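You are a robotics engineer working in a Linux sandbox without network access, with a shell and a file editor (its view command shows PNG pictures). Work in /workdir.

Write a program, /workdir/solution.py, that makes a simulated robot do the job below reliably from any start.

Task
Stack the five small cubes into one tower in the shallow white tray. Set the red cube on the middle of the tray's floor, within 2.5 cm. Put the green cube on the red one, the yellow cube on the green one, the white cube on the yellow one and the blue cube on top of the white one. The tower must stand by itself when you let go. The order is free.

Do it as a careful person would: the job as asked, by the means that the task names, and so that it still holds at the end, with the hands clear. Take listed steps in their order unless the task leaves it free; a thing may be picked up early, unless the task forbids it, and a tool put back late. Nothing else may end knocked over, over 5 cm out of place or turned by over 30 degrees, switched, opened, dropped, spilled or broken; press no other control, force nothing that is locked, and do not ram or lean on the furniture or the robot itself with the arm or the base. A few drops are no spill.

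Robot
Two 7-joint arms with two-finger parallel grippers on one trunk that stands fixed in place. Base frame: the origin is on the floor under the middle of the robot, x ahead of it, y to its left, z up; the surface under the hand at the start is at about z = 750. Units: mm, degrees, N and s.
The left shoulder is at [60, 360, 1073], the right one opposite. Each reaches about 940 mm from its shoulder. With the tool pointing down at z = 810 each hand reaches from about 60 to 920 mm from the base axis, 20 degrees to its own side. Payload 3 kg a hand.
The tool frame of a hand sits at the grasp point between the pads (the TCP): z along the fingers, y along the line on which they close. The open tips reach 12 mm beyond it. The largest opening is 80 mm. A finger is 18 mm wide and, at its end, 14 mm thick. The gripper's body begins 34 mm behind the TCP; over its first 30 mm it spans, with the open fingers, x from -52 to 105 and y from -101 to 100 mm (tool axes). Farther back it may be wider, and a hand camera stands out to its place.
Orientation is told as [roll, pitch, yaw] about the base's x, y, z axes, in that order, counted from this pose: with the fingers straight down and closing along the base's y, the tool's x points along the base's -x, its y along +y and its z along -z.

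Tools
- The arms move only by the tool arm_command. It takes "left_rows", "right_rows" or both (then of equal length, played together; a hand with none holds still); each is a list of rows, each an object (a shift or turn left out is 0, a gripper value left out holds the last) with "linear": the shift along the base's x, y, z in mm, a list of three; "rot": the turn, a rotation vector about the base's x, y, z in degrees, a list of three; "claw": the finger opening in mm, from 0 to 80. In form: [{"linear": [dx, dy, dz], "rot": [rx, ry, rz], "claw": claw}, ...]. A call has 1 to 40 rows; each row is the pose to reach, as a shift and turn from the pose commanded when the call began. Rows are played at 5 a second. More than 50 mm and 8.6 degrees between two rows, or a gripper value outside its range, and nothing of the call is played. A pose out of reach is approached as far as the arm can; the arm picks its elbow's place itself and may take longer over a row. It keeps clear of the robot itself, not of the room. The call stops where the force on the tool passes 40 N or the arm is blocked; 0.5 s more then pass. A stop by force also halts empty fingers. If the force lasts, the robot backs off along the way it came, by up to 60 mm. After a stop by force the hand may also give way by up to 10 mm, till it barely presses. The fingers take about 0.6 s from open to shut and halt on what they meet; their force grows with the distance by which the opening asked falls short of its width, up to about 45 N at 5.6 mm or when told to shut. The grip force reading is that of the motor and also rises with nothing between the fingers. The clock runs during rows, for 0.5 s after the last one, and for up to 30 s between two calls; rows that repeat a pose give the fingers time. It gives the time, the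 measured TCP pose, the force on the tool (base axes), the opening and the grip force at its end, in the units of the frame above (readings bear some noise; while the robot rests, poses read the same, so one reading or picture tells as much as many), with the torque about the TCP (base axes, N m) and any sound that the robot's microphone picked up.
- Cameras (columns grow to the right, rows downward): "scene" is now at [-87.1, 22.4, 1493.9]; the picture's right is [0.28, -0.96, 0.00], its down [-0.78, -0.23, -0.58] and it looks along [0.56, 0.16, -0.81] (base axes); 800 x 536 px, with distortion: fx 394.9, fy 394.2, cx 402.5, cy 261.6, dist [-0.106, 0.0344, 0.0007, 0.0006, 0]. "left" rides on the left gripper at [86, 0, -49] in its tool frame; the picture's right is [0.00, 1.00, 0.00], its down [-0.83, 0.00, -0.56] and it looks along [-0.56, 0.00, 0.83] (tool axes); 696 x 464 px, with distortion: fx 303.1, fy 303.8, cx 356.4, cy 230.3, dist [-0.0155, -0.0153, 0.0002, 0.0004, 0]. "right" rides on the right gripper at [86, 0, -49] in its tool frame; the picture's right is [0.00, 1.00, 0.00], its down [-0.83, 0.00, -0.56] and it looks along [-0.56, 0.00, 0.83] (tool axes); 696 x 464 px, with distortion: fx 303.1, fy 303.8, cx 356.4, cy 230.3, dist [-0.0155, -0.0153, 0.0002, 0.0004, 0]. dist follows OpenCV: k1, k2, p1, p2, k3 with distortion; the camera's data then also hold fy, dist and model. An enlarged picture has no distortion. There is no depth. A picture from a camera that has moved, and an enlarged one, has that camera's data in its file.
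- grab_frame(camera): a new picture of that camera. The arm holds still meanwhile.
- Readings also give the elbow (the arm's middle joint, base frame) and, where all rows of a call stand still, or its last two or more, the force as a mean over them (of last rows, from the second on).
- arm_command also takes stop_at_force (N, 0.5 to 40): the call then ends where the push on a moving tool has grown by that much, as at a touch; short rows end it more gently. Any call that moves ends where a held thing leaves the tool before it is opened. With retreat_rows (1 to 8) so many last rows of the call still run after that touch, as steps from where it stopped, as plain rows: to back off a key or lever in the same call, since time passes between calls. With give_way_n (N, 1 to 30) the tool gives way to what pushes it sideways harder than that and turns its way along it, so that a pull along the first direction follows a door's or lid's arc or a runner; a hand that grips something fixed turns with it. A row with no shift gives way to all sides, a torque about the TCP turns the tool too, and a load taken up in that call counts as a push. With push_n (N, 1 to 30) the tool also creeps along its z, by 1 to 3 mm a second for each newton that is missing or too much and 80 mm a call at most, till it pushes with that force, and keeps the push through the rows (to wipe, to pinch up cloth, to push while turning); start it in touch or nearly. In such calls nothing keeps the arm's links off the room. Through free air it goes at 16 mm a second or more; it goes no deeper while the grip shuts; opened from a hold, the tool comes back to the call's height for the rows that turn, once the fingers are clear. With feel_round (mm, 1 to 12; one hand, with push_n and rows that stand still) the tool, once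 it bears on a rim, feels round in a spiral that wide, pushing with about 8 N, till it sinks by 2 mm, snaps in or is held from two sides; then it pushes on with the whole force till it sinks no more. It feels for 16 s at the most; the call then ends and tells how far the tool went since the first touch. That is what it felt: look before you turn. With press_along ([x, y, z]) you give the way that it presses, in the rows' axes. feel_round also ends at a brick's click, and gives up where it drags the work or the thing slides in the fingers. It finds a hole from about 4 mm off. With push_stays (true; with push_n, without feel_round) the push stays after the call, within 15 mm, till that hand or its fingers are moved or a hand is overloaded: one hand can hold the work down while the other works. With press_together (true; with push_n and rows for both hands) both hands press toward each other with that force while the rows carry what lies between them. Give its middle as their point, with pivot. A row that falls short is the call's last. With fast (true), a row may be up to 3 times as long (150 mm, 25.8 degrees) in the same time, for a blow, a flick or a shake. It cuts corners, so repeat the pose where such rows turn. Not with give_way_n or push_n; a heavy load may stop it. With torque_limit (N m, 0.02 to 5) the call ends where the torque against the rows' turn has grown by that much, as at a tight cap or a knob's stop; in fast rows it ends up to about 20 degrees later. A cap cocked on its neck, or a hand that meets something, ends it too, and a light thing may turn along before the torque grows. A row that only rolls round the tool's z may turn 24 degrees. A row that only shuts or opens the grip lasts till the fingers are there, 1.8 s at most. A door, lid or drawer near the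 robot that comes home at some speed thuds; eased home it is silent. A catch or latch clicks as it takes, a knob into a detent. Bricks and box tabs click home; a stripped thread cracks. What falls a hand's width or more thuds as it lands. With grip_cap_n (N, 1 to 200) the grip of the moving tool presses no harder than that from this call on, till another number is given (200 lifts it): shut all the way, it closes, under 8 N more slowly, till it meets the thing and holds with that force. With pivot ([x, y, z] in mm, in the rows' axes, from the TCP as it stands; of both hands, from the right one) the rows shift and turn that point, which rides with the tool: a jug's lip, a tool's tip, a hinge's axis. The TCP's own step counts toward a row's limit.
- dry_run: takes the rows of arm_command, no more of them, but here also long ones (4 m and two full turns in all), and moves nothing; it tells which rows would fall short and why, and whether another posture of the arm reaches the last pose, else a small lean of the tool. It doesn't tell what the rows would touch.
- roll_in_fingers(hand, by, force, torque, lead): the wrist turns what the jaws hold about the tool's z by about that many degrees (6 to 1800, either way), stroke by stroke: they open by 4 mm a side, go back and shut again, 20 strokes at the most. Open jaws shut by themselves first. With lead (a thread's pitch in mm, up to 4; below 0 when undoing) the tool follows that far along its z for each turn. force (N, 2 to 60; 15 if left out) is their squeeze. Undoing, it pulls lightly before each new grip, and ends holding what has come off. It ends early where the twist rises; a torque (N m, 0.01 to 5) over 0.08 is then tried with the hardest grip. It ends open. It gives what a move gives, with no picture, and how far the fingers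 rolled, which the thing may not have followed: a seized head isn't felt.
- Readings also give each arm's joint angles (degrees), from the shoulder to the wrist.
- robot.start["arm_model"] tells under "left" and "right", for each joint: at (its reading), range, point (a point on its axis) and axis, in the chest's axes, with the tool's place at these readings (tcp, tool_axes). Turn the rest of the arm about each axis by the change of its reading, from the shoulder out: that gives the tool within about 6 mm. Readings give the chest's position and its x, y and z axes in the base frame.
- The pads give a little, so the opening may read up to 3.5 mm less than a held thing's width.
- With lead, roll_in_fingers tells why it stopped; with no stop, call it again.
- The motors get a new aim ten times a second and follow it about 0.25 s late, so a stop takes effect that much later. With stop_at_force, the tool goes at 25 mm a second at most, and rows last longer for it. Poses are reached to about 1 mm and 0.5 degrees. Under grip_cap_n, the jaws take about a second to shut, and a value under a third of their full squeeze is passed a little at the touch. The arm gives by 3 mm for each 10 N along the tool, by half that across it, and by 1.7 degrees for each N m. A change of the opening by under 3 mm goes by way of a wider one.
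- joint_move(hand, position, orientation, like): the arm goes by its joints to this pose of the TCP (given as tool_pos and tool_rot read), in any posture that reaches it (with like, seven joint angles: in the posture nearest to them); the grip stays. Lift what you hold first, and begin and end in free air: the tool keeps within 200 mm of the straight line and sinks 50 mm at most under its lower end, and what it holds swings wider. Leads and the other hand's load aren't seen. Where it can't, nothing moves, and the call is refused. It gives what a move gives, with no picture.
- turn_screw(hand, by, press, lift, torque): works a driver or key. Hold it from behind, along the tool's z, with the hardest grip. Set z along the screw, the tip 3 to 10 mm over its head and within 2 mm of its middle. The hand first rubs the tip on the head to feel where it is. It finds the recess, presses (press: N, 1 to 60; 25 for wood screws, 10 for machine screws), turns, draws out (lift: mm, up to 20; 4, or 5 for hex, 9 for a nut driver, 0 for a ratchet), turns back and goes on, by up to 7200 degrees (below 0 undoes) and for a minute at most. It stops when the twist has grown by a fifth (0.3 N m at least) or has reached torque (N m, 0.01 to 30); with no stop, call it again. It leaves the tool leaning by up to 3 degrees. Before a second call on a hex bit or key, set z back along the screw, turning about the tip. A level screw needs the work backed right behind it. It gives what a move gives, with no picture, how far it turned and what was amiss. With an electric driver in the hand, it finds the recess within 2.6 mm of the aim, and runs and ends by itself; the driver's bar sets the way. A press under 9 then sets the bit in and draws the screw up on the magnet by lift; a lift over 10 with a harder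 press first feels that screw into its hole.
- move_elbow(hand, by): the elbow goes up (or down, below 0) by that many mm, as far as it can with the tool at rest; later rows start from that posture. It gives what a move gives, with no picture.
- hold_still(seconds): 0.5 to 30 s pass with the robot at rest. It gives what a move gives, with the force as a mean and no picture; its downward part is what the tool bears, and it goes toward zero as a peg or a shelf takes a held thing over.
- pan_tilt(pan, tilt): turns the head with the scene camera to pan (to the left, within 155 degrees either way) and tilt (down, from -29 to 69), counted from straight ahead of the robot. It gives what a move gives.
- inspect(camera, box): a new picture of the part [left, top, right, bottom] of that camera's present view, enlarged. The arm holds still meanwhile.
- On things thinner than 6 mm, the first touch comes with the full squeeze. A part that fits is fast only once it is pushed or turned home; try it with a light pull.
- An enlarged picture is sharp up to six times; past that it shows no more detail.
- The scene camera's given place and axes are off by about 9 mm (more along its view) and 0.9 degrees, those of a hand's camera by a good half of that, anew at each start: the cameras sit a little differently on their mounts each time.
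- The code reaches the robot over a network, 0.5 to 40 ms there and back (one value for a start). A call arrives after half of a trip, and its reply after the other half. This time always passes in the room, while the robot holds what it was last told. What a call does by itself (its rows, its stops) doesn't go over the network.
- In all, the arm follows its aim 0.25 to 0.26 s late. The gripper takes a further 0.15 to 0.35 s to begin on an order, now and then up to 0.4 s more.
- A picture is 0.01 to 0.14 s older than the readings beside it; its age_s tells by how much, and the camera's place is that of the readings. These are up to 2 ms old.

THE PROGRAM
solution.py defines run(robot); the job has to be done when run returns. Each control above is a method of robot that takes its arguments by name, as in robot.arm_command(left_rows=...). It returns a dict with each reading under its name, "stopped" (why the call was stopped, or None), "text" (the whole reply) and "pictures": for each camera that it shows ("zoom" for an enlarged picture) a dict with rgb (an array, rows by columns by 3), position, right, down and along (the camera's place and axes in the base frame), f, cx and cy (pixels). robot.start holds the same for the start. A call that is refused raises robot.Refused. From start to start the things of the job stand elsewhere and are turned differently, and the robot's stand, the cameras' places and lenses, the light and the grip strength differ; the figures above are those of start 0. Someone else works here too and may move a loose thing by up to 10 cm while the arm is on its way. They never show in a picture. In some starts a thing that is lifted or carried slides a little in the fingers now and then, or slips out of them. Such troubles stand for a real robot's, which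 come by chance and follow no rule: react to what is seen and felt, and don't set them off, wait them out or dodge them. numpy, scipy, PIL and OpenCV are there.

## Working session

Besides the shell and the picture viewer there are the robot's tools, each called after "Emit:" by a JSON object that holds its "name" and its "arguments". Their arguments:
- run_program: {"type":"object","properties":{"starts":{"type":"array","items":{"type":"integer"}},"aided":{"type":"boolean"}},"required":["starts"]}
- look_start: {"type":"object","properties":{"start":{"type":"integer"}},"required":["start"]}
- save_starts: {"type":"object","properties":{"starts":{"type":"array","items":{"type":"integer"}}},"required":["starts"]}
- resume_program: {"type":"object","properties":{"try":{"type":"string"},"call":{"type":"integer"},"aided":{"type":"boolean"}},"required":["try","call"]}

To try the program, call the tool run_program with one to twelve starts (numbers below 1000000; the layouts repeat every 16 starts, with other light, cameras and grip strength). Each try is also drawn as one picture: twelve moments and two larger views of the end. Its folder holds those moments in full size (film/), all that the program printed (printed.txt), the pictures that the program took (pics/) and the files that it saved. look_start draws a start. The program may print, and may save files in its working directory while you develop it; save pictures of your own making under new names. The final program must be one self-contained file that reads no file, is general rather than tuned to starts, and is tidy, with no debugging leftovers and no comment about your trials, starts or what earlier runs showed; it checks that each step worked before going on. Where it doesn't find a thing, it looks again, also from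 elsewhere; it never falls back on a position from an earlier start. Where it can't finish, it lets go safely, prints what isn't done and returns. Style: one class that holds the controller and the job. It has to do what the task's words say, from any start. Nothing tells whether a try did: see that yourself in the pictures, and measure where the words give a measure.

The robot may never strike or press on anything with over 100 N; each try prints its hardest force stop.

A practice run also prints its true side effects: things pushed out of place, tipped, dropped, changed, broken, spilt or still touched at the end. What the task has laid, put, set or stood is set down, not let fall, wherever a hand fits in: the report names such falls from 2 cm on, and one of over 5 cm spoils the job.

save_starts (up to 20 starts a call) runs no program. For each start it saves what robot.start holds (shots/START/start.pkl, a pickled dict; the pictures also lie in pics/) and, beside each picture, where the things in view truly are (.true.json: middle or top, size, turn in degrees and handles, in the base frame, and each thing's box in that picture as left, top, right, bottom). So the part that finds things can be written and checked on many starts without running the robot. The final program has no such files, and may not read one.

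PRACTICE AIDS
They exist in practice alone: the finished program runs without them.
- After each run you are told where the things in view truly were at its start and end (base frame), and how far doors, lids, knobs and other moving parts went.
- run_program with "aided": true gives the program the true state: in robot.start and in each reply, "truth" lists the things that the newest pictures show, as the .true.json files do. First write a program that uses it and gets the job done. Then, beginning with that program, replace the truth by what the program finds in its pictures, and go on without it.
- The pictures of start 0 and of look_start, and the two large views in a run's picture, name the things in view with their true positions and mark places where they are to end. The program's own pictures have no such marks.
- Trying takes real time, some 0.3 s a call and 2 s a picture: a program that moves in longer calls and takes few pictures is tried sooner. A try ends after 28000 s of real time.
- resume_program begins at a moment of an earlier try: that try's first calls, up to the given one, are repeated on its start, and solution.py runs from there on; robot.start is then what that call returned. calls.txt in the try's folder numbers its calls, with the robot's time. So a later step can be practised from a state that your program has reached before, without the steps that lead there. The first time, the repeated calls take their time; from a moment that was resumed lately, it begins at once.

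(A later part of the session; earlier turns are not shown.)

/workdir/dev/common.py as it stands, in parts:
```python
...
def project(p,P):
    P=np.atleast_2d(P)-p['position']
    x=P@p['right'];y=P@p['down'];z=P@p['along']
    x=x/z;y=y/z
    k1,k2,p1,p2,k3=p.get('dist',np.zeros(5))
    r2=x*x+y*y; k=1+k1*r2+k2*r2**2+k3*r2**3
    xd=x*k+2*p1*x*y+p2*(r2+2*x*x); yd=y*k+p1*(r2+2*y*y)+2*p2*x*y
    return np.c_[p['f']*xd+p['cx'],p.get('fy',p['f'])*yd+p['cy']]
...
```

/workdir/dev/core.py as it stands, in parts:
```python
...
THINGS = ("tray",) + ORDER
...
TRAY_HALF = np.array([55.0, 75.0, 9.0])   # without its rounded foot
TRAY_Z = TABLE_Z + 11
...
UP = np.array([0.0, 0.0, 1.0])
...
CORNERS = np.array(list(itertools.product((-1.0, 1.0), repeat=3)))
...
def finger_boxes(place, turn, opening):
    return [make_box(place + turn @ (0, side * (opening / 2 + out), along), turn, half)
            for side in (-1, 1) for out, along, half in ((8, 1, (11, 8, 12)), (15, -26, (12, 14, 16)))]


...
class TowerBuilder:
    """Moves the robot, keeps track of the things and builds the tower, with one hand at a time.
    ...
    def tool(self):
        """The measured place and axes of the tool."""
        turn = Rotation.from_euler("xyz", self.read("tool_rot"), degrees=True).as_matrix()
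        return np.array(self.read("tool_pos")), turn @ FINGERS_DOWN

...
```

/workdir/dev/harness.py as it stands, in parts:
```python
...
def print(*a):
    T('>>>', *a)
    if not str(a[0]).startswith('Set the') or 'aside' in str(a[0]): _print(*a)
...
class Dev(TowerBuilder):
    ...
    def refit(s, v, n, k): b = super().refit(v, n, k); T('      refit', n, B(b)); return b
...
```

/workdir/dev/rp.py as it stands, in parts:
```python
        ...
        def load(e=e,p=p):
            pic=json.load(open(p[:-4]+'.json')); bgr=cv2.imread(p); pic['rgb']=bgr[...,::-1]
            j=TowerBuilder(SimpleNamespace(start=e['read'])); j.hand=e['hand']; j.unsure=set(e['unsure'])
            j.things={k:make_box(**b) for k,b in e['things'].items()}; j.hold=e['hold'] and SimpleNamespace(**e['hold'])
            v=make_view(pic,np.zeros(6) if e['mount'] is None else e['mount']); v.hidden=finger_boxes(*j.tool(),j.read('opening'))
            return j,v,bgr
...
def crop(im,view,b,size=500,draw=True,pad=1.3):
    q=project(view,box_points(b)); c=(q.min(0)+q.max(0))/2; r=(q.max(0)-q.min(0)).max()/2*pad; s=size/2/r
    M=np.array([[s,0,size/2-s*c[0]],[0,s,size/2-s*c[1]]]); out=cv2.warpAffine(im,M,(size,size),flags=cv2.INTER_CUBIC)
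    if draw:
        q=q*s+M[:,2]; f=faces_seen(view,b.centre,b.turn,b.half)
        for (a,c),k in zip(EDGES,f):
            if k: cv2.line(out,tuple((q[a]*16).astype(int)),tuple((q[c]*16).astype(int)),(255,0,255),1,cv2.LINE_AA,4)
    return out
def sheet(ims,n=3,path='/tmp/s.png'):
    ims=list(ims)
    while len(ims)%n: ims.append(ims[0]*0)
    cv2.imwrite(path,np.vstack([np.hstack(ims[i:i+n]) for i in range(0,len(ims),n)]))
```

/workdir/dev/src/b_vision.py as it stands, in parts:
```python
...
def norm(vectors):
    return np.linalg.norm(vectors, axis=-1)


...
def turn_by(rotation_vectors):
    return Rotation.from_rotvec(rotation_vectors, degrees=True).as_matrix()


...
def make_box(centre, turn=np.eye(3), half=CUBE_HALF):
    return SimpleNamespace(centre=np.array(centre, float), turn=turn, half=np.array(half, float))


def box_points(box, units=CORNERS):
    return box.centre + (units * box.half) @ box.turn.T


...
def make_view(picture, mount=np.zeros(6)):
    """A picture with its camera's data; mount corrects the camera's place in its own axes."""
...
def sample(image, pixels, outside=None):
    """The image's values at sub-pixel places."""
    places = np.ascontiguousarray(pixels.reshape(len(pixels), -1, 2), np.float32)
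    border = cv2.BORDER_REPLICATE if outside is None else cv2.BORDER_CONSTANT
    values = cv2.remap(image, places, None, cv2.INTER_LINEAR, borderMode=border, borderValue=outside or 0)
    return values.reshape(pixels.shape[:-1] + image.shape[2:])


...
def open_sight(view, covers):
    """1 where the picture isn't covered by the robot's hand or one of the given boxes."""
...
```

```bash
cd /workdir/dev && cat > t27.py <<'EOF'
from rp import *
from common import load
R={c:[] for c in THINGS}; crops={c:[] for c in THINGS}; info=[]
for i in list(range(32))+list(range(200,280)):
    s,cubes,tray=load(i)
    for cam in ('left','right'):
        pic=s['pictures'][cam]; v=make_view(pic); j=TowerBuilder(SimpleNamespace(start=s)); j.hand=cam
        v.hidden=finger_boxes(*j.tool(),80); sight=open_sight(v,[]); rgb=np.asarray(pic['rgb'])
        info.append((i,cam,np.median(rgb),np.median(v.hsv[...,0]),np.median(v.hsv[...,1])))
        for c,t in list(cubes.items())+[('tray',tray)]:
            b=make_box(t['centre'],turn_by(t['yaw']*UP)) if c!='tray' else make_box([*t['centre'][:2],TRAY_Z],half=TRAY_HALF)
            if sample(sight,project(v,box_points(b,CORNERS*1.1)),outside=0).min()<.5 or norm(b.centre-v.position)>480: continue
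            f=j.refit(v,c,b); R[c].append((f.score,f.colour,i,cam)); crops[c].append(crop(rgb[...,::-1].copy(),v,f,160,False,1.6))
ims=[]
for c in THINGS:
    o=np.argsort([min(r[0],r[1]) for r in R[c]])
    print(c,len(o),[(round(float(R[c][k][0]),2),round(float(R[c][k][1]),2),R[c][k][2],R[c][k][3][0]) for k in o[:8]])
    ims+=[crops[c][k] for k in o[:8]]
sheet(ims,8)
for k,n in ((2,'bright'),(3,'hue'),(4,'sat')):
    o=sorted(info,key=lambda x:x[k]); print(n,[(a[0],a[1][0],round(float(a[k]),2)) for a in o[:4]+o[-4:]])
EOF
python3 t27.py
```

```text
Traceback (most recent call last):
  File "/workdir/dev/t27.py", line 5, in <module>
    s,cubes,tray=load(i)
                 ~~~~^^^
  File "/workdir/dev/common.py", line 6, in load
    tray=[t for t in tr if t['name']=='cube tray' and 'centre' in t][0]
         ~~~~~~~~~~~~~~~~~~~~~~~~~~~~~~~~~~~~~~~~~~~~~~~~~~~~~~~~~~~^^^
IndexError: list index out of range
```

View /tmp/s.png

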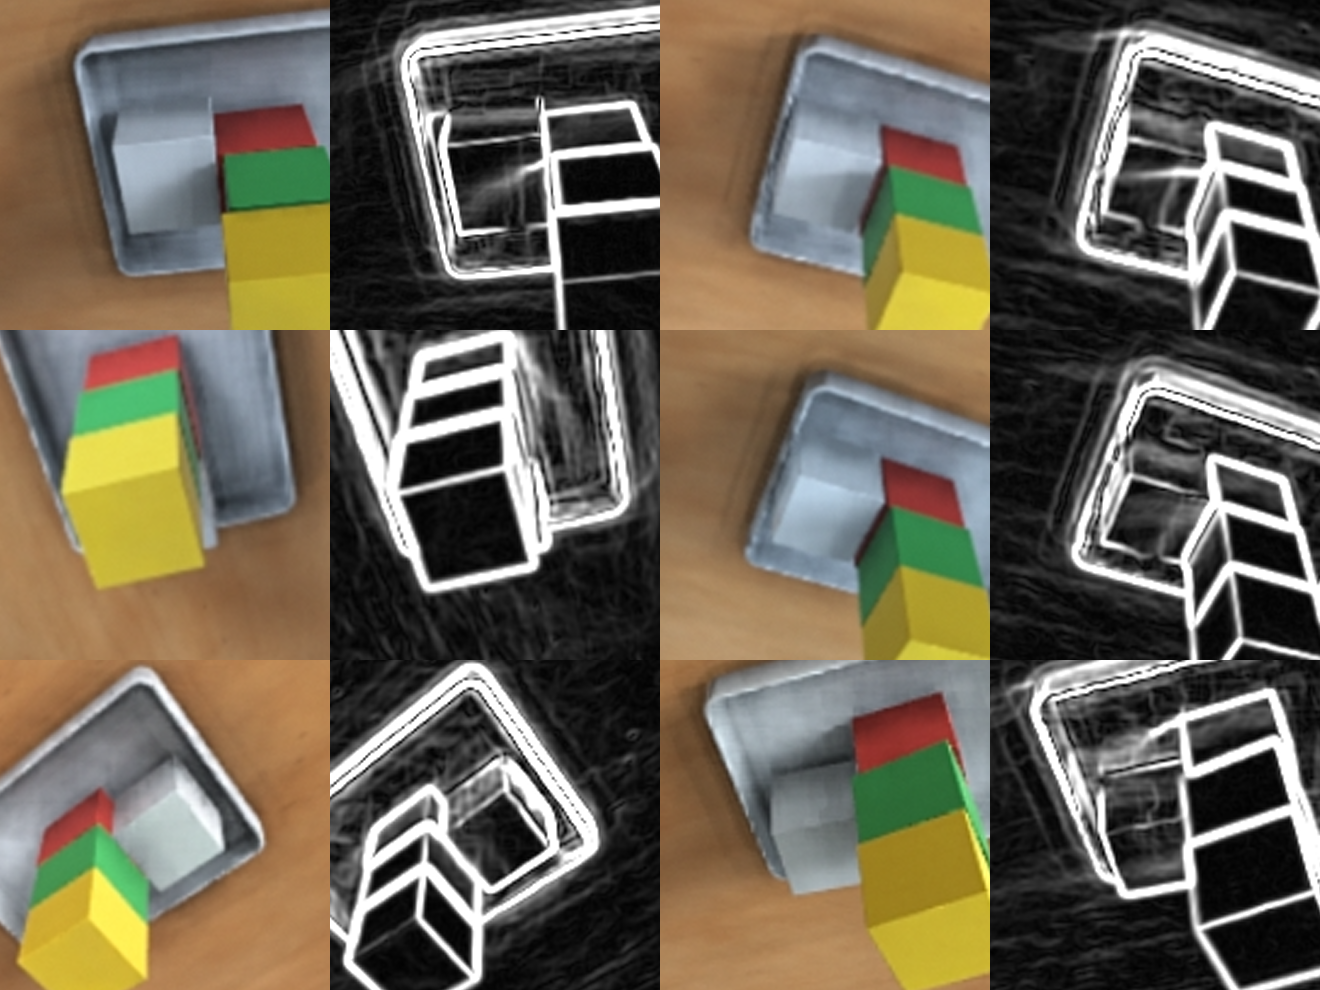

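```bash
cd /workdir/dev && sed -i "s|    s,cubes,tray=load(i)|    _,cubes,tray=load(i%16); s=pickle.load(open(f'/workdir/shots/{i}/start.pkl','rb'))|" t27.py && python3 t27.py
```

```text
tray 103 [(0.51, 0.99, 28, 'r'), (0.54, 0.98, 205, 'r'), (0.69, 1.0, 219, 'r'), (0.77, 0.98, 7, 'r'), (0.77, 1.0, 2, 'r'), (0.86, 1.0, 26, 'r'), (1.0, 0.97, 212, 'r'), (1.0, 0.99, 225, 'r')]
red 85 [(0.78, 1.0, 254, 'l'), (0.84, 1.0, 274, 'l'), (0.91, 1.0, 243, 'r'), (0.91, 1.0, 29, 'l'), (0.92, 1.0, 18, 'l'), (0.92, 1.0, 273, 'r'), (0.93, 1.0, 246, 'l'), (0.95, 1.0, 22, 'l')]
green 60 [(0.74, 1.0, 265, 'r'), (0.83, 1.0, 249, 'r'), (0.85, 1.0, 233, 'r'), (0.88, 1.0, 24, 'r'), (0.91, 1.0, 210, 'r'), (0.91, 1.0, 238, 'r'), (0.91, 1.0, 201, 'r'), (0.93, 1.0, 240, 'r')]
yellow 83 [(0.75, 1.0, 218, 'r'), (0.81, 0.99, 202, 'r'), (0.81, 1.0, 234, 'r'), (0.81, 1.0, 235, 'r'), (0.83, 1.0, 27, 'r'), (0.83, 0.99, 23, 'r'), (0.83, 0.99, 11, 'r'), (0.85, 1.0, 28, 'r')]
white 103 [(0.76, 1.0, 251, 'l'), (0.76, 1.0, 278, 'l'), (0.78, 1.0, 217, 'l'), (0.78, 1.0, 269, 'l'), (0.8, 1.0, 261, 'l'), (0.81, 1.0, 1, 'l'), (0.86, 1.0, 26, 'l'), (0.87, 1.0, 3, 'l')]
blue 60 [(0.68, 1.0, 246, 'l'), (0.69, 1.0, 217, 'l'), (0.73, 1.0, 204, 'l'), (0.73, 1.0, 2, 'l'), (0.74, 0.98, 228, 'l'), (0.75, 1.0, 214, 'l'), (0.75, 1.0, 24, 'l'), (0.76, 1.0, 22, 'l')]
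bright [(266, 'l', 87.0), (16, 'l', 89.0), (7, 'r', 95.0), (239, 'l', 95.0), (21, 'r', 163.0), (29, 'l', 167.0), (212, 'l', 169.0), (242, 'l', 174.0)]
hue [(8, 'r', 25.9), (247, 'l', 26.74), (259, 'r', 26.85), (265, 'r', 27.33), (279, 'l', 92.41), (223, 'l', 174.92), (25, 'l', 179.49), (15, 'l', 183.66)]
sat [(203, 'l', 0.39), (251, 'l', 0.42), (222, 'r', 0.42), (221, 'r', 0.42), (248, 'l', 0.57), (228, 'l', 0.58), (247, 'l', 0.58), (8, 'r', 0.62)]
```

View /tmp/s.png

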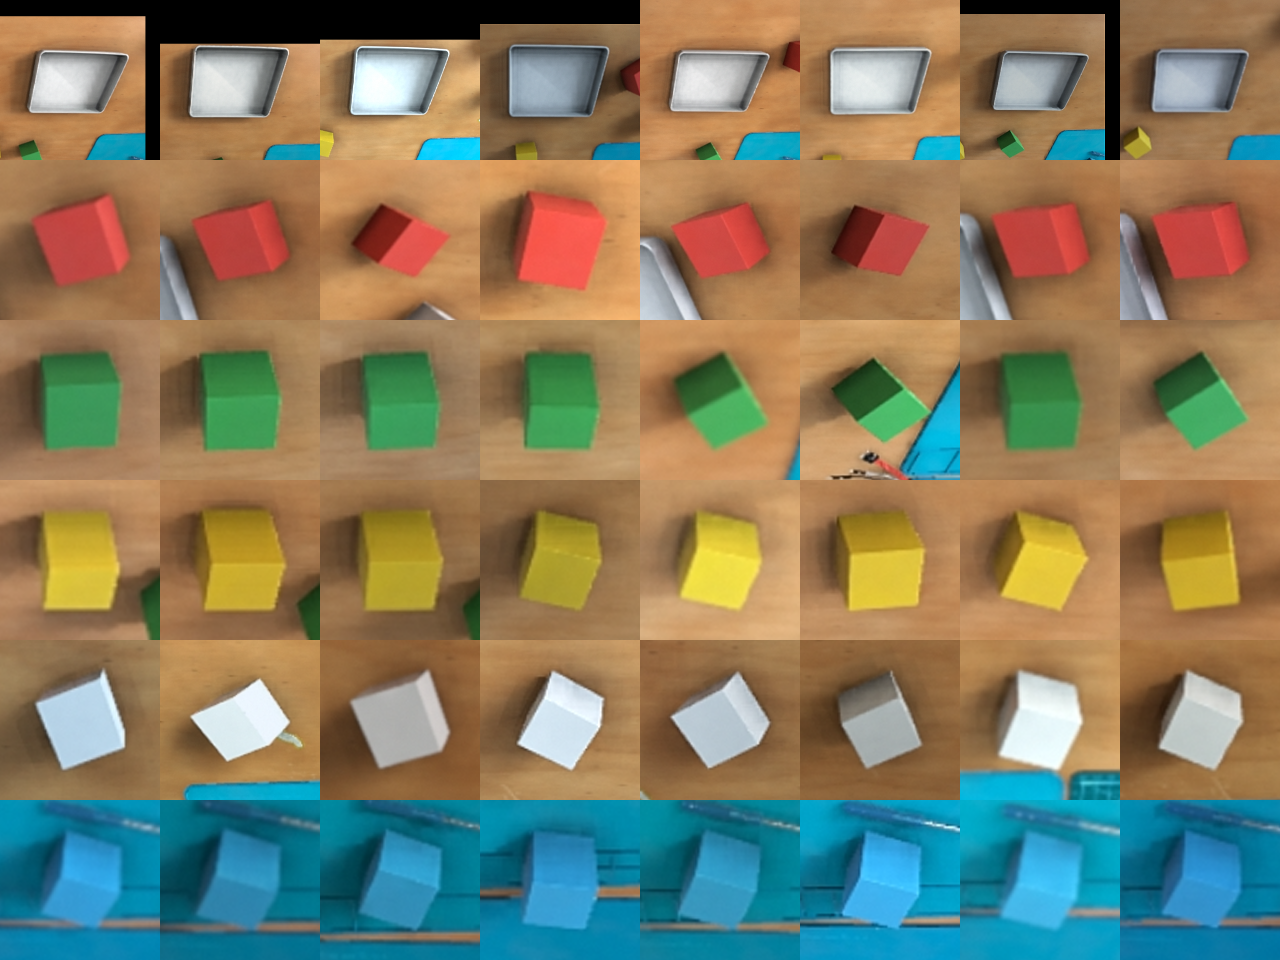

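```bash
cd /workdir/dev && cat build.sh && wc -l src/* && cat src/a_head.py src/b_vision.py
```

```text
#!/bin/bash
# build.sh [extra files]: solution.py = sources + extras
cd /workdir/dev && cat src/a_head.py src/b_vision.py src/c_calib.py src/d_arm.py src/e_class.py > core.py && cat core.py "$@" > ../solution.py && python3 -c "import ast;ast.parse(open('../solution.py').read())" && wc -l core.py
   74 src/a_head.py
  317 src/b_vision.py
   27 src/c_calib.py
  106 src/d_arm.py
  532 src/e_class.py
 1056 total
"""Stack five small cubes into one tower on the middle of a shallow white tray.

The head camera tells roughly where the things are. Each hand's camera, calibrated on the cubes
themselves, then measures them from near by fitting a box's edges to the picture. Cubes are set
down by touch, and every step is checked by sight, so that the next one is chosen from how the
things really stand.

Units: mm, degrees, N. Places are in the base frame unless a comment says otherwise. A hand's pose
is [x, y, z, yaw, tilt]; a positive tilt leans the fingers away from the camera's side.
"""
import itertools
from types import SimpleNamespace

import cv2
import numpy as np
from scipy.optimize import least_squares
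from scipy.spatial.transform import Rotation

# ---------------------------------------------------------------- the things

ORDER = ("red", "green", "yellow", "white", "blue")
THINGS = ("tray",) + ORDER
TABLE_Z = 750.0
CUBE = 40.0
CUBE_HALF = np.full(3, CUBE / 2)
TRAY_HALF = np.array([55.0, 75.0, 9.0])   # without its rounded foot
TRAY_Z = TABLE_Z + 11
FLOOR_Z = TABLE_Z + 4

# Soft windows (rise from, rise to, fall from, fall to) on hue, saturation and brightness.
WHITE = ((-200, -199, 400, 401), (-2, -1, 0.28, 0.42), (0.15, 0.28, 2, 3))
COLOURS = {
    "red": ((-20, -10, 11, 19), (0.3, 0.45, 2, 3), (0.05, 0.12, 2, 3)),
    "green": ((85, 100, 152, 168), (0.25, 0.4, 2, 3), (0.05, 0.12, 2, 3)),
    "yellow": ((33, 41, 68, 80), (0.45, 0.62, 2, 3), (0.1, 0.2, 2, 3)),
    "blue": ((189, 197, 218, 235), (0.35, 0.5, 0.84, 1.02), (0.05, 0.12, 2, 3)),
    "white": WHITE,
    "tray": WHITE,
}

# Scores of a box's fit to a picture: worth a closer look, enough where the thing is expected, enough
# where a second picture agrees, and enough by itself.
LIKELY, FAIR, TRUSTED, CERTAIN = 0.5, 0.6, 0.7, 0.83

# ---------------------------------------------------------------- the robot

SIDES = {"left": 1, "right": -1}
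SHOULDERS = {hand: np.array([60.0, 360.0 * side, 1073.0]) for hand, side in SIDES.items()}
FINGERS_DOWN = np.diag([-1.0, 1.0, -1.0])
WRIST_LENGTH, WRIST_OFFSET = 207.0, 88.0
LEAST_STRETCH, MOST_STRETCH = 230.0, 712.0
CAMERA_PLACE, CAMERA_ALONG = np.array([86.0, 0.0, -49.0]), np.array([-0.56, 0.0, 0.83])   # tool frame

# Ways to grasp: the TCP's shift from the cube's middle (toward the shoulder along the pads, the same
# along the closing line, and up), a skew that adds reach and that the closing fingers turn the cube
# by, the opening beforehand, and how unwelcome that way is.
GRASPS = (((0, 0, 4), 0, 72, 0), ((0, 0, 4), 0, 54, 8), ((0, 0, 16), 0, 54, 14), ((6, 0, 4), 0, 72, 12),
          ((4, 0, 4), 12, 80, 25), ((8, 8, 4), 0, 80, 32), ((9, 8, 4), 12, 80, 45), ((10, 15, 4), 0, 80, 55))
GRASP_TILTS = (0, 10, 20, 26, -15, -30, -40, -48)
RELEASE_OPENING = 56

# Where a hand's camera is calibrated from: [x, y, z, yaw, tilt] counted from a cube.
CALIBRATION_POSES = ((0, 0, 200, -40, 0), (-30, 0, 130, 0, 10), (0, 0, 160, 0, -20), (0, 0, 200, 40, 0))

MOST_STEPS = 40

UP = np.array([0.0, 0.0, 1.0])
RISE = np.array([0.0, 0.0, 1.0, 0.0, 0.0])
CORNERS = np.array(list(itertools.product((-1.0, 1.0), repeat=3)))
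EDGES = np.array([pair for pair in itertools.combinations(range(8), 2)
                  if np.abs(CORNERS[pair[0]] - CORNERS[pair[1]]).sum() == 2])
EDGE_MIDDLES = CORNERS[EDGES].mean(axis=1)




# ---------------------------------------------------------------- geometry

def title(name):
    return f"the {name} cube" if name in ORDER else f"the {name}"


def norm(vectors):
    return np.linalg.norm(vectors, axis=-1)


def wrap(angle, period):
    return (angle + period / 2) % period - period / 2


def turn_by(rotation_vectors):
    return Rotation.from_rotvec(rotation_vectors, degrees=True).as_matrix()


def altered(record, **changes):
    return SimpleNamespace(**{**vars(record), **changes})


def make_box(centre, turn=np.eye(3), half=CUBE_HALF):
    return SimpleNamespace(centre=np.array(centre, float), turn=turn, half=np.array(half, float))


def box_points(box, units=CORNERS):
    return box.centre + (units * box.half) @ box.turn.T


def shifted(box, change, axes=np.eye(3)):
    """The box shifted by change[:3] and turned by change[3:], both along the given axes."""
    return make_box(box.centre + axes @ change[:3], turn_by(axes @ change[3:]) @ box.turn, box.half)


def top_of(box):
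    """The direction of the box's uppermost face."""
    axis = box.turn[:, np.argmax(np.abs(box.turn[2]))]
    return axis * np.sign(axis[2])


def yaw_of(box):
    side = box.turn[:, np.argmin(np.round(np.abs(box.turn[2]), 1))]
    return np.degrees(np.arctan2(side[1], side[0]))


def lean_of(box):
    return np.degrees(np.arccos(min(1.0, top_of(box)[2])))


def is_cube(box):
    return np.array_equal(box.half, CUBE_HALF)


def apart(a, b):
    """Level distance between two boxes' middles."""
    return norm(a.centre[:2] - b.centre[:2])


def rests_on(upper, lower):
    return apart(upper, lower) < 0.6 * CUBE and abs(upper.centre[2] - lower.centre[2] - CUBE) < 10


def level_height(level):
    """The height of a cube's middle at that level of the tower."""
    return FLOOR_Z + CUBE * (level + 0.5)


def table_grid(step, height):
    """Places all over the part of the table that the arms can work on, rows by columns by 3."""
    return np.stack(np.meshgrid(np.arange(150, 1100, step), np.arange(-540, 540, step), height), -1)[:, :, 0]


# ---------------------------------------------------------------- vision

def make_view(picture, mount=np.zeros(6)):
    """A picture with its camera's data; mount corrects the camera's place in its own axes."""
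    axes = np.column_stack([picture["right"], picture["down"], picture["along"]])
    rgb = cv2.GaussianBlur(np.asarray(picture["rgb"], np.float32), (0, 0), 0.7)
    hsv = cv2.cvtColor(rgb / 255, cv2.COLOR_RGB2HSV)
    hsv[..., 0] = (hsv[..., 0] + 60) % 360 - 60
    grey = rgb.mean(axis=2, keepdims=True)
    view = SimpleNamespace(
        position=np.array(picture["position"], float), axes=Rotation.from_matrix(axes).as_matrix(),
        focal=np.array([picture["f"], picture.get("fy", picture["f"])]),
        middle=np.array([picture["cx"], picture["cy"]]), dist=picture.get("dist", np.zeros(5)),
        tones=(rgb - 0.4 * grey) * (140 / max(70.0, np.percentile(rgb, 75))),   # colour before shading
        tints=100 * (rgb - grey) / (grey + 20),                                 # colour alone
        hsv=hsv, likeness={}, hidden=[])
    return remounted(view, mount)


def remounted(view, mount):
    return altered(view, position=view.position + view.axes @ mount[:3], axes=view.axes @ turn_by(mount[3:]))


def project(view, points):
    local = (points - view.position) @ view.axes
    depth = np.maximum(local[..., 2], 1.0)
    x, y = local[..., 0] / depth, local[..., 1] / depth
    k1, k2, p1, p2, k3 = view.dist
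    r2 = np.minimum(x * x + y * y, 2.6)   # the lens model folds back beyond the picture
    radial = 1 + r2 * (k1 + r2 * (k2 + r2 * k3))
    skew = 2 * np.clip(p1 * y + p2 * x, -0.01, 0.01)
    pixels = np.stack([x * (radial + skew) + p2 * r2, y * (radial + skew) + p1 * r2], axis=-1)
    return np.clip(pixels * view.focal + view.middle, -5000, 5000)


def pixels_per_mm(view, points):
    return view.focal[0] / np.maximum((points - view.position) @ view.axes[:, 2], 20.0)


def sample(image, pixels, outside=None):
    """The image's values at sub-pixel places."""
    places = np.ascontiguousarray(pixels.reshape(len(pixels), -1, 2), np.float32)
    border = cv2.BORDER_REPLICATE if outside is None else cv2.BORDER_CONSTANT
    values = cv2.remap(image, places, None, cv2.INTER_LINEAR, borderMode=border, borderValue=outside or 0)
    return values.reshape(pixels.shape[:-1] + image.shape[2:])


def likeness(view, colour):
    """How well each pixel goes with the colour, from 0 to 1."""
    if colour not in view.likeness:
        windows = [np.interp(view.hsv[..., i], window, (0, 1, 1, 0))
                   for i, window in enumerate(COLOURS[colour])]
        view.likeness[colour] = np.prod(windows, axis=0).astype(np.float32)
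    return view.likeness[colour]


def open_sight(view, covers):
    """1 where the picture isn't covered by the robot's hand or one of the given boxes."""
    sight = np.ones(view.hsv.shape[:2], np.float32)
    for box in list(covers) + view.hidden:
        corners = box_points(box)
        if ((corners - view.position) @ view.axes[:, 2]).min() > 5:
            cv2.fillConvexPoly(sight, cv2.convexHull(project(view, corners).round().astype(np.int32)), 0)
    return cv2.erode(sight, np.ones((7, 7)), borderType=cv2.BORDER_CONSTANT, borderValue=0)


def faces_seen(view, centres, turns, half):
    """For each edge, how many of its faces look at the camera: 1 on the outline, 2 inside it."""
    eye = np.einsum("...ji,...j->...i", turns, view.position - centres)
    return (eye[..., None, :] * EDGE_MIDDLES > half).sum(axis=-1)


def rate_poses(view, colour, sight, centres, turns, half, gap):
    """How much each pose's edges lie on steps in the picture that have the colour inside."""
    corners = project(view, centres[:, None] + np.einsum("nij,kj->nki", turns, CORNERS * half))
    first, along = corners[:, EDGES[:, 0]], corners[:, EDGES[:, 1]] - corners[:, EDGES[:, 0]]
    length = norm(along) + 1e-6
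    outward = along[..., ::-1] * (1, -1) / length[..., None]
    outward *= np.sign(((first - corners.mean(axis=1, keepdims=True)) * outward).sum(-1, keepdims=True))
    spots = first[:, :, None] + np.linspace(0.15, 0.85, 6)[:, None] * along[:, :, None]
    inner, outer = spots - gap * outward[:, :, None], spots + gap * outward[:, :, None]
    step = norm(sample(view.tones, inner) - sample(view.tones, outer))
    step /= step + 14
    like_in, like_out = sample(likeness(view, colour), inner), sample(likeness(view, colour), outer)
    faces = faces_seen(view, centres, turns, half)[..., None]
    outline = step * (0.25 + 0.75 * like_in) * (1 - 0.5 * like_out)
    crease = 0.35 * step * like_in * like_out
    seen = sample(sight, spots, outside=0)
    weight = np.sqrt(length)[..., None]
    total = (weight * ((faces == 1) * (seen * outline + (1 - seen) * 0.3) + (faces == 2) * seen * crease))
    return total.mean(axis=2).sum(axis=1) / ((weight * (faces == 1)).sum(axis=(1, 2)) + 1e-6)


def search_poses(view, colour, sight, box, spans, axes):
    """The box's own pose, and then the best few different ones within the spans of it (three shifts
    and three turns), each followed from coarse to fine."""
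    yield box
    searched = np.array(spans) > 0
    steps = np.repeat([5.0, np.degrees(5.0 / norm(box.half[:2]))], 3) * (1.5 if searched.sum() > 4 else 1)
    tries = steps * list(itertools.product(*[range(-n, n + 1) for n in np.ceil(spans / steps).astype(int)]))
    around = np.array(list(itertools.product(*[(-1, 0, 1) if used else (0,) for used in searched])))
    scale = pixels_per_mm(view, box.centre)

    def rate(changes, step):
        return np.concatenate([
            rate_poses(view, colour, sight, box.centre + part[:, :3] @ axes.T,
                       turn_by(part[:, 3:] @ axes.T) @ box.turn, box.half, max(1.3, 0.6 * step * scale))
            for part in np.array_split(changes, len(changes) // 4000 + 1)])

    best = tries[np.argsort(-rate(tries, steps[0]))[:16]]
    fine = steps
    while fine[0] * scale > 1.3:
        fine = fine / 2
        tries = best[:, None] + around * fine
        rates = rate(tries.reshape(-1, 6), fine[0]).reshape(len(best), -1)
        best = tries[np.arange(len(best)), rates.argmax(axis=1)][np.argsort(-rates.max(axis=1))]
    for _ in range(3):
        if len(best):
            yield shifted(box, best[0], axes)
            best = best[norm((best - best[0]) / steps) > 0.5]


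def find_edges(view, sight, box, reach):
    """Looks across the box's visible edges for the strongest step within reach (pixels)."""
    faces = faces_seen(view, box.centre, box.turn, box.half)
    if not is_cube(box):
        faces[(faces == 2) | (EDGE_MIDDLES[:, 2] == 0)] = 0   # the tray is hollow and has round corners
    first, last = CORNERS[EDGES[faces > 0, 0]], CORNERS[EDGES[faces > 0, 1]]
    units = (first[:, None] + np.linspace(0.14, 0.86, 10)[:, None] * (last - first)[:, None]).reshape(-1, 3)
    spots = project(view, box_points(box, units))
    along = project(view, box_points(box, units + np.repeat(last - first, 10, axis=0) * 0.04)) - spots
    across = along[:, ::-1] * (1, -1) / (norm(along)[:, None] + 1e-9)
    offsets = np.arange(-reach - 1, reach + 1.01, 0.5)
    profiles = np.mean([sample(view.tones, (spots + slide * along)[:, None] + offsets[:, None] * across[:, None])
                        for slide in (-1, -0.5, 0, 0.5, 1)], axis=0)
    slopes, offsets = norm(profiles[:, 2:] - profiles[:, :-2]), offsets[1:-1]
    peak = 1 + (slopes * np.exp(-0.4 * (offsets / reach) ** 2))[:, 1:-1].argmax(axis=1)
    before, strength, after = (slopes[np.arange(len(peak)), peak + i] for i in (-1, 0, 1))
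    fraction = np.clip(0.5 * (after - before) / np.maximum(2 * strength - before - after, 1e-6), -1, 1)
    seen = sample(sight, spots, outside=0) > 0.9
    outline = np.repeat(faces[faces > 0] == 1, 10)
    return SimpleNamespace(
        units=units, across=across, pixels=spots + (offsets[peak] + 0.5 * fraction)[:, None] * across,
        seen=seen, outline=outline, size=np.sqrt(norm(along)), strength=strength,
        weight=seen * np.clip((strength - 1.5) / 5, 0, 1) * np.where(outline, 1, 0.6)
        * np.clip(norm(along) / 0.6, 0, 1))


def edge_misses(view, box, edges):
    return ((project(view, box_points(box, edges.units)) - edges.pixels) * edges.across).sum(axis=1)


def best_fit(boxes, enough):
    """The best of the fitted boxes, or None; they are tried only until one scores enough."""
    best = None
    for box in boxes:
        if not best or box.score > best.score:
            best = box
        if best.score > enough:
            break
    return best


def fit_box(view, colour, guess, spans, slack, covers=(), axes=np.eye(3)):
    """Fits a box to the picture. It is searched within the spans round the guess, and then pulled
    onto the edges, giving way by about the slack (six figures each, along the axes)."""
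    if ((box_points(guess) - view.position) @ view.axes[:, 2]).max() < 60 + max(spans[:3]):
        return altered(guess, score=0.0, seen=0.0)   # not in front of the camera
    if not is_cube(guess):
        view = altered(view, tones=view.tints)   # the shading inside the tray would pass for its edge
    sight = open_sight(view, covers)
    return best_fit((pull_onto_edges(view, colour, sight, start, slack, axes)
                     for start in search_poses(view, colour, sight, guess, spans, axes)), enough=0.95)


def pull_onto_edges(view, colour, sight, start, slack, axes):
    """The box moved onto the picture's edges near it, with a score from 0 to 1 for how well it fits."""
    scale = pixels_per_mm(view, start.centre)
    tolerance = max(0.8, 0.5 * scale) * (1 if is_cube(start) else 4)
    change, slack = np.zeros(6), np.array(slack, float)
    for reach in (2.5, 2.0, 1.5):
        edges = find_edges(view, sight, shifted(start, change, axes), np.ceil(2 * reach * tolerance) / 2)
        for _ in range(3):
            misses = edge_misses(view, shifted(start, change, axes), edges)
            slopes = np.column_stack([edge_misses(view, shifted(start, change + nudge, axes), edges) - misses
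                                      for nudge in 0.01 * np.eye(6)]) / 0.01
            weighted = slopes.T * edges.weight / (tolerance ** 2 + 2 * misses ** 2)
            change -= np.linalg.solve(weighted @ slopes + np.diag(slack ** -2),
                                      weighted @ misses + change / slack ** 2)
    box = shifted(start, change, axes)
    box.edges = edges = find_edges(view, sight, box, np.ceil(6 * tolerance) / 2)
    on_edge = (np.abs(edge_misses(view, box, edges)) < tolerance) * np.clip(edges.strength / 2 - 1, 0, 1)
    outline = edges.outline * edges.size
    box.seen = (outline * edges.seen).sum() / (outline.sum() + 1e-9)
    box.match = (outline * edges.seen * on_edge).sum() / ((outline * edges.seen).sum() + 1e-9)
    box.colour = colour_share(view, colour, sight, box)
    box.score = box.match * min(1.0, box.colour / 0.7) * min(1.0, box.seen / 0.55)
    return box


def colour_share(view, colour, sight, box):
    """How well the uncovered part of the box's picture goes with the colour."""
    inside = np.zeros(sight.shape, np.uint8)
    outline = cv2.convexHull(project(view, box_points(box, CORNERS * 0.88)).round().astype(np.int32))
    cv2.fillConvexPoly(inside, outline, 1)
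    inside = inside * sight
    return (likeness(view, colour) * inside).sum() / max(inside.sum(), 15.0)


def colour_spots(view, colour, half, height, count):
    """Places at that height where a patch of the colour, about the box's size, stands out."""
    grid, sight = table_grid(6.0, height), open_sight(view, [])
    grid = grid[sample(sight, project(view, grid), outside=0) > 0.5]
    pixels, scale = project(view, grid), pixels_per_mm(view, grid)
    sums = cv2.integral(np.dstack([likeness(view, colour) * sight, sight]))

    def within(radius):
        limit = np.array(sight.shape[::-1])
        (left, top), (right, bottom) = (np.clip(pixels + sign * (radius * scale)[:, None] + 0.5, 0, limit)
                                        .round().astype(int).T for sign in (-1, 1))
        return sums[bottom, right] - sums[top, right] - sums[bottom, left] + sums[top, left]

    core, ring = within(0.8 * half[0]), within(norm(half) * 1.35) - within(norm(half) * 0.85)
    merit = core[:, 0] / (1.6 * half[0] * scale + 1) ** 2 - 0.8 * ring[:, 0] / (ring[:, 1] + 1)
    spots = []
    while len(spots) < count and len(merit) and merit.max() > 0.12:
        spots.append(grid[merit.argmax()])
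        merit[norm(grid - spots[-1]) < 1.5 * half[0]] = -1
    return spots


def bare_places(view):
    """Places on the table round which the picture shows nothing but the table's own colour."""
    grid = table_grid(10.0, TABLE_Z)
    shades = sample(view.hsv, project(view, grid), outside=0)[..., :2]
    usual = np.median(shades[norm(grid[..., :2] - (600, 0)) < 300], axis=0)
    plain = (np.abs(shades - usual) < (20, 0.26)).all(axis=-1).astype(np.float32)
    disc = cv2.getStructuringElement(cv2.MORPH_ELLIPSE, (15, 15)).astype(np.float32)
    share = cv2.filter2D(plain, -1, disc / disc.sum(), borderType=cv2.BORDER_CONSTANT)
    return list(grid[::2, ::2][share[::2, ::2] > 0.99] + UP * CUBE / 2)
```

```bash
cd /workdir/dev && cat src/c_calib.py src/d_arm.py
```

```text
def solve_mount(sightings):
    """The hand camera's error on its mount, from (view, colour, fitted cube) seen from several sides.
    Sightings that disagree with the others, as of a cube that was moved meanwhile, are left out.
    Returns the error and the sightings that were kept."""
    sightings = list(sightings)
    while sightings:
        cubes = {colour: make_box([*box.centre[:2], TABLE_Z + CUBE / 2], turn_by(yaw_of(box) * UP))
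                 for _, colour, box in sightings}
        quarters = [turn_by(90 * round((yaw_of(box) - yaw_of(cubes[colour])) / 90) * UP)
                    for _, colour, box in sightings]
        prior = np.r_[6, 6, 6, 0.7, 0.7, 0.7, np.tile([100, 100, 1.0, 1, 1, 100], len(cubes))]

        def misses(x):
            moved = {colour: shifted(box, change) for (colour, box), change in zip(cubes.items(), x[6:].reshape(-1, 6))}
            return [np.sqrt(box.edges.weight) * edge_misses(
                remounted(view, x[:6]), make_box(moved[colour].centre, moved[colour].turn @ quarter), box.edges)
                for (view, colour, box), quarter in zip(sightings, quarters)]

        x = least_squares(lambda x: np.concatenate(misses(x) + [x / prior]), np.zeros(len(prior)),
                          loss="soft_l1", f_scale=0.5, max_nfev=40).x
        errors = [np.median(np.abs(part[part != 0])) for part in misses(x)]
        if max(errors) < 0.7:
            return x[:6], sightings
        del sightings[int(np.argmax(errors))]
    return np.zeros(6), []


# ---------------------------------------------------------------- the arms

def tool_turn(pose):
    """The tool's axes at one pose, or at each of several."""
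    return turn_by(pose[..., 3, None] * UP) @ turn_by(pose[..., 4, None] * (0, -1, 0)) @ FINGERS_DOWN


def heading(hand, place):
    """The direction in which the place lies from the hand's shoulder."""
    return np.degrees(np.arctan2(*(place[:2] - SHOULDERS[hand][:2])[::-1]))


def unwound(hand, place, yaw):
    """The same yaw, counted the way round that the wrist has to take to it."""
    middle = heading(hand, place) - 50 * SIDES[hand]
    return middle + wrap(yaw - middle, 360)


def stretch(hand, pose):
    """How far the arm's wrist joint is from its shoulder."""
    fingers = tool_turn(pose)[:, 2]
    wrist = pose[:3] - WRIST_LENGTH * fingers - SHOULDERS[hand]
    return np.hypot(wrist @ fingers, norm(np.cross(wrist, fingers)) - WRIST_OFFSET)


def within_reach(hand, pose):
    """The pose, drawn toward the shoulder as far as it must be."""
    inward = np.r_[SHOULDERS[hand][:2] - pose[:2], 0, 0, 0]
    for share in np.arange(0, 0.5, 0.005):
        if stretch(hand, pose + share * inward) < MOST_STRETCH:
            return pose + share * inward
    return pose


def strain(hand, pose):
    """How awkward the pose is for the arm: 0 at best, and infinite where it can't take it."""
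    swing, reach = pose[3] - heading(hand, pose), stretch(hand, pose)
    outward, sideways = pose[4] * np.cos(np.radians(swing)), pose[4] * np.sin(np.radians(swing))
    across = -SIDES[hand] * pose[1]
    if not (LEAST_STRETCH + 2 * max(0, outward) < reach < MOST_STRETCH and abs(swing + 50 * SIDES[hand]) < 150
            and outward > -21 and abs(sideways) < 38 and across < 200):
        return np.inf
    return abs(swing) / 10 + abs(pose[4]) + max(0, reach - 670, 300 - reach) / 5 + max(0, across) / 20


def finger_boxes(place, turn, opening):
    return [make_box(place + turn @ (0, side * (opening / 2 + out), along), turn, half)
            for side in (-1, 1) for out, along, half in ((8, 1, (11, 8, 12)), (15, -26, (12, 14, 16)))]


def arm_boxes(hand, pose, opening):
    """The room that the fingers, open and shut on a cube, the gripper's body, its camera, the wrist
    and the forearm take."""
    place, turn = pose[:3], tool_turn(pose)
    parts = [make_box(place + turn @ middle, turn, half) for middle, half in (
        ((0, 0, -84), (54, 106, 52)), ((55, 0, -79), (52, 38, 45)), ((0, 0, -190), (75, 75, 80)))]
    wrist = place - WRIST_LENGTH * turn[:, 2]
    along = (SHOULDERS[hand] - wrist) / norm(SHOULDERS[hand] - wrist)
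    level = np.cross(UP, along) / norm(along[:2])
    forearm = make_box(wrist + 200 * along, np.column_stack([along, level, np.cross(along, level)]), (200, 75, 70))
    return finger_boxes(place, turn, opening) + finger_boxes(place, turn, CUBE) + parts + [forearm]


def solid_points(box):
    """Points on a cube or on the tray's wall, and beneath them down to the table."""
    ticks = [np.linspace(-1, 1, int(half / 7) + 2) for half in box.half]
    units = np.array([unit for unit in itertools.product(*ticks) if is_cube(box) or max(np.abs(unit[:2])) == 1])
    points = box_points(box, units)
    return np.vstack([points - drop * UP for drop in np.arange(0, box.centre[2] - TABLE_Z, CUBE)])


def gap_between(boxes, points):
    return min(norm(np.maximum(np.abs((points - box.centre) @ box.turn) - box.half, 0)).min() for box in boxes)


def held_box(place, turn, hold):
    """Where the cube is that a tool at this place and turn holds; hold.tilt sets it level."""
    return make_box(place + turn @ hold.offset, turn @ FINGERS_DOWN @ turn_by((0, hold.tilt, 0)))


def set_down_poses(hand, hold, goal):
    """The four poses that bring the held cube to the goal, square with it."""
    for quarter in range(4):
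        pose = np.r_[goal.centre, unwound(hand, goal.centre, yaw_of(goal) + 90 * quarter), hold.tilt]
        pose[:3] -= tool_turn(pose) @ hold.offset
        yield pose


def grasps_of(cube):
    """Each way in which an arm can take the cube, with its cost."""
    for hand, quarter in itertools.product(SIDES, range(4)):
        yaw = unwound(hand, cube.centre, yaw_of(cube) + 90 * quarter)
        frame = turn_by(yaw * UP)
        top, inward = frame.T @ top_of(cube), np.sign(frame.T @ (SHOULDERS[hand] - cube.centre))
        pitch, roll = np.degrees([np.arctan2(-top[0], top[2]), np.arcsin(top[1])])
        armward = np.sign(wrap(heading(hand, cube.centre) - yaw, 180))
        for tilt, (shift, skew, opening, cost) in itertools.product(GRASP_TILTS, GRASPS):
            place = cube.centre + frame @ (inward * shift) + UP * abs(tilt) / 10
            pose = np.r_[place, yaw + armward * skew, tilt + pitch]
            cost += strain(hand, pose) + abs(roll)
            if np.isfinite(cost):
                offset = tool_turn(pose).T @ (cube.centre - pose[:3]) * (1, 0, 1)
                yield SimpleNamespace(hand=hand, pose=pose, opening=opening, skew=skew, cost=cost,
                                      offset=offset, tilt=tilt)
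```

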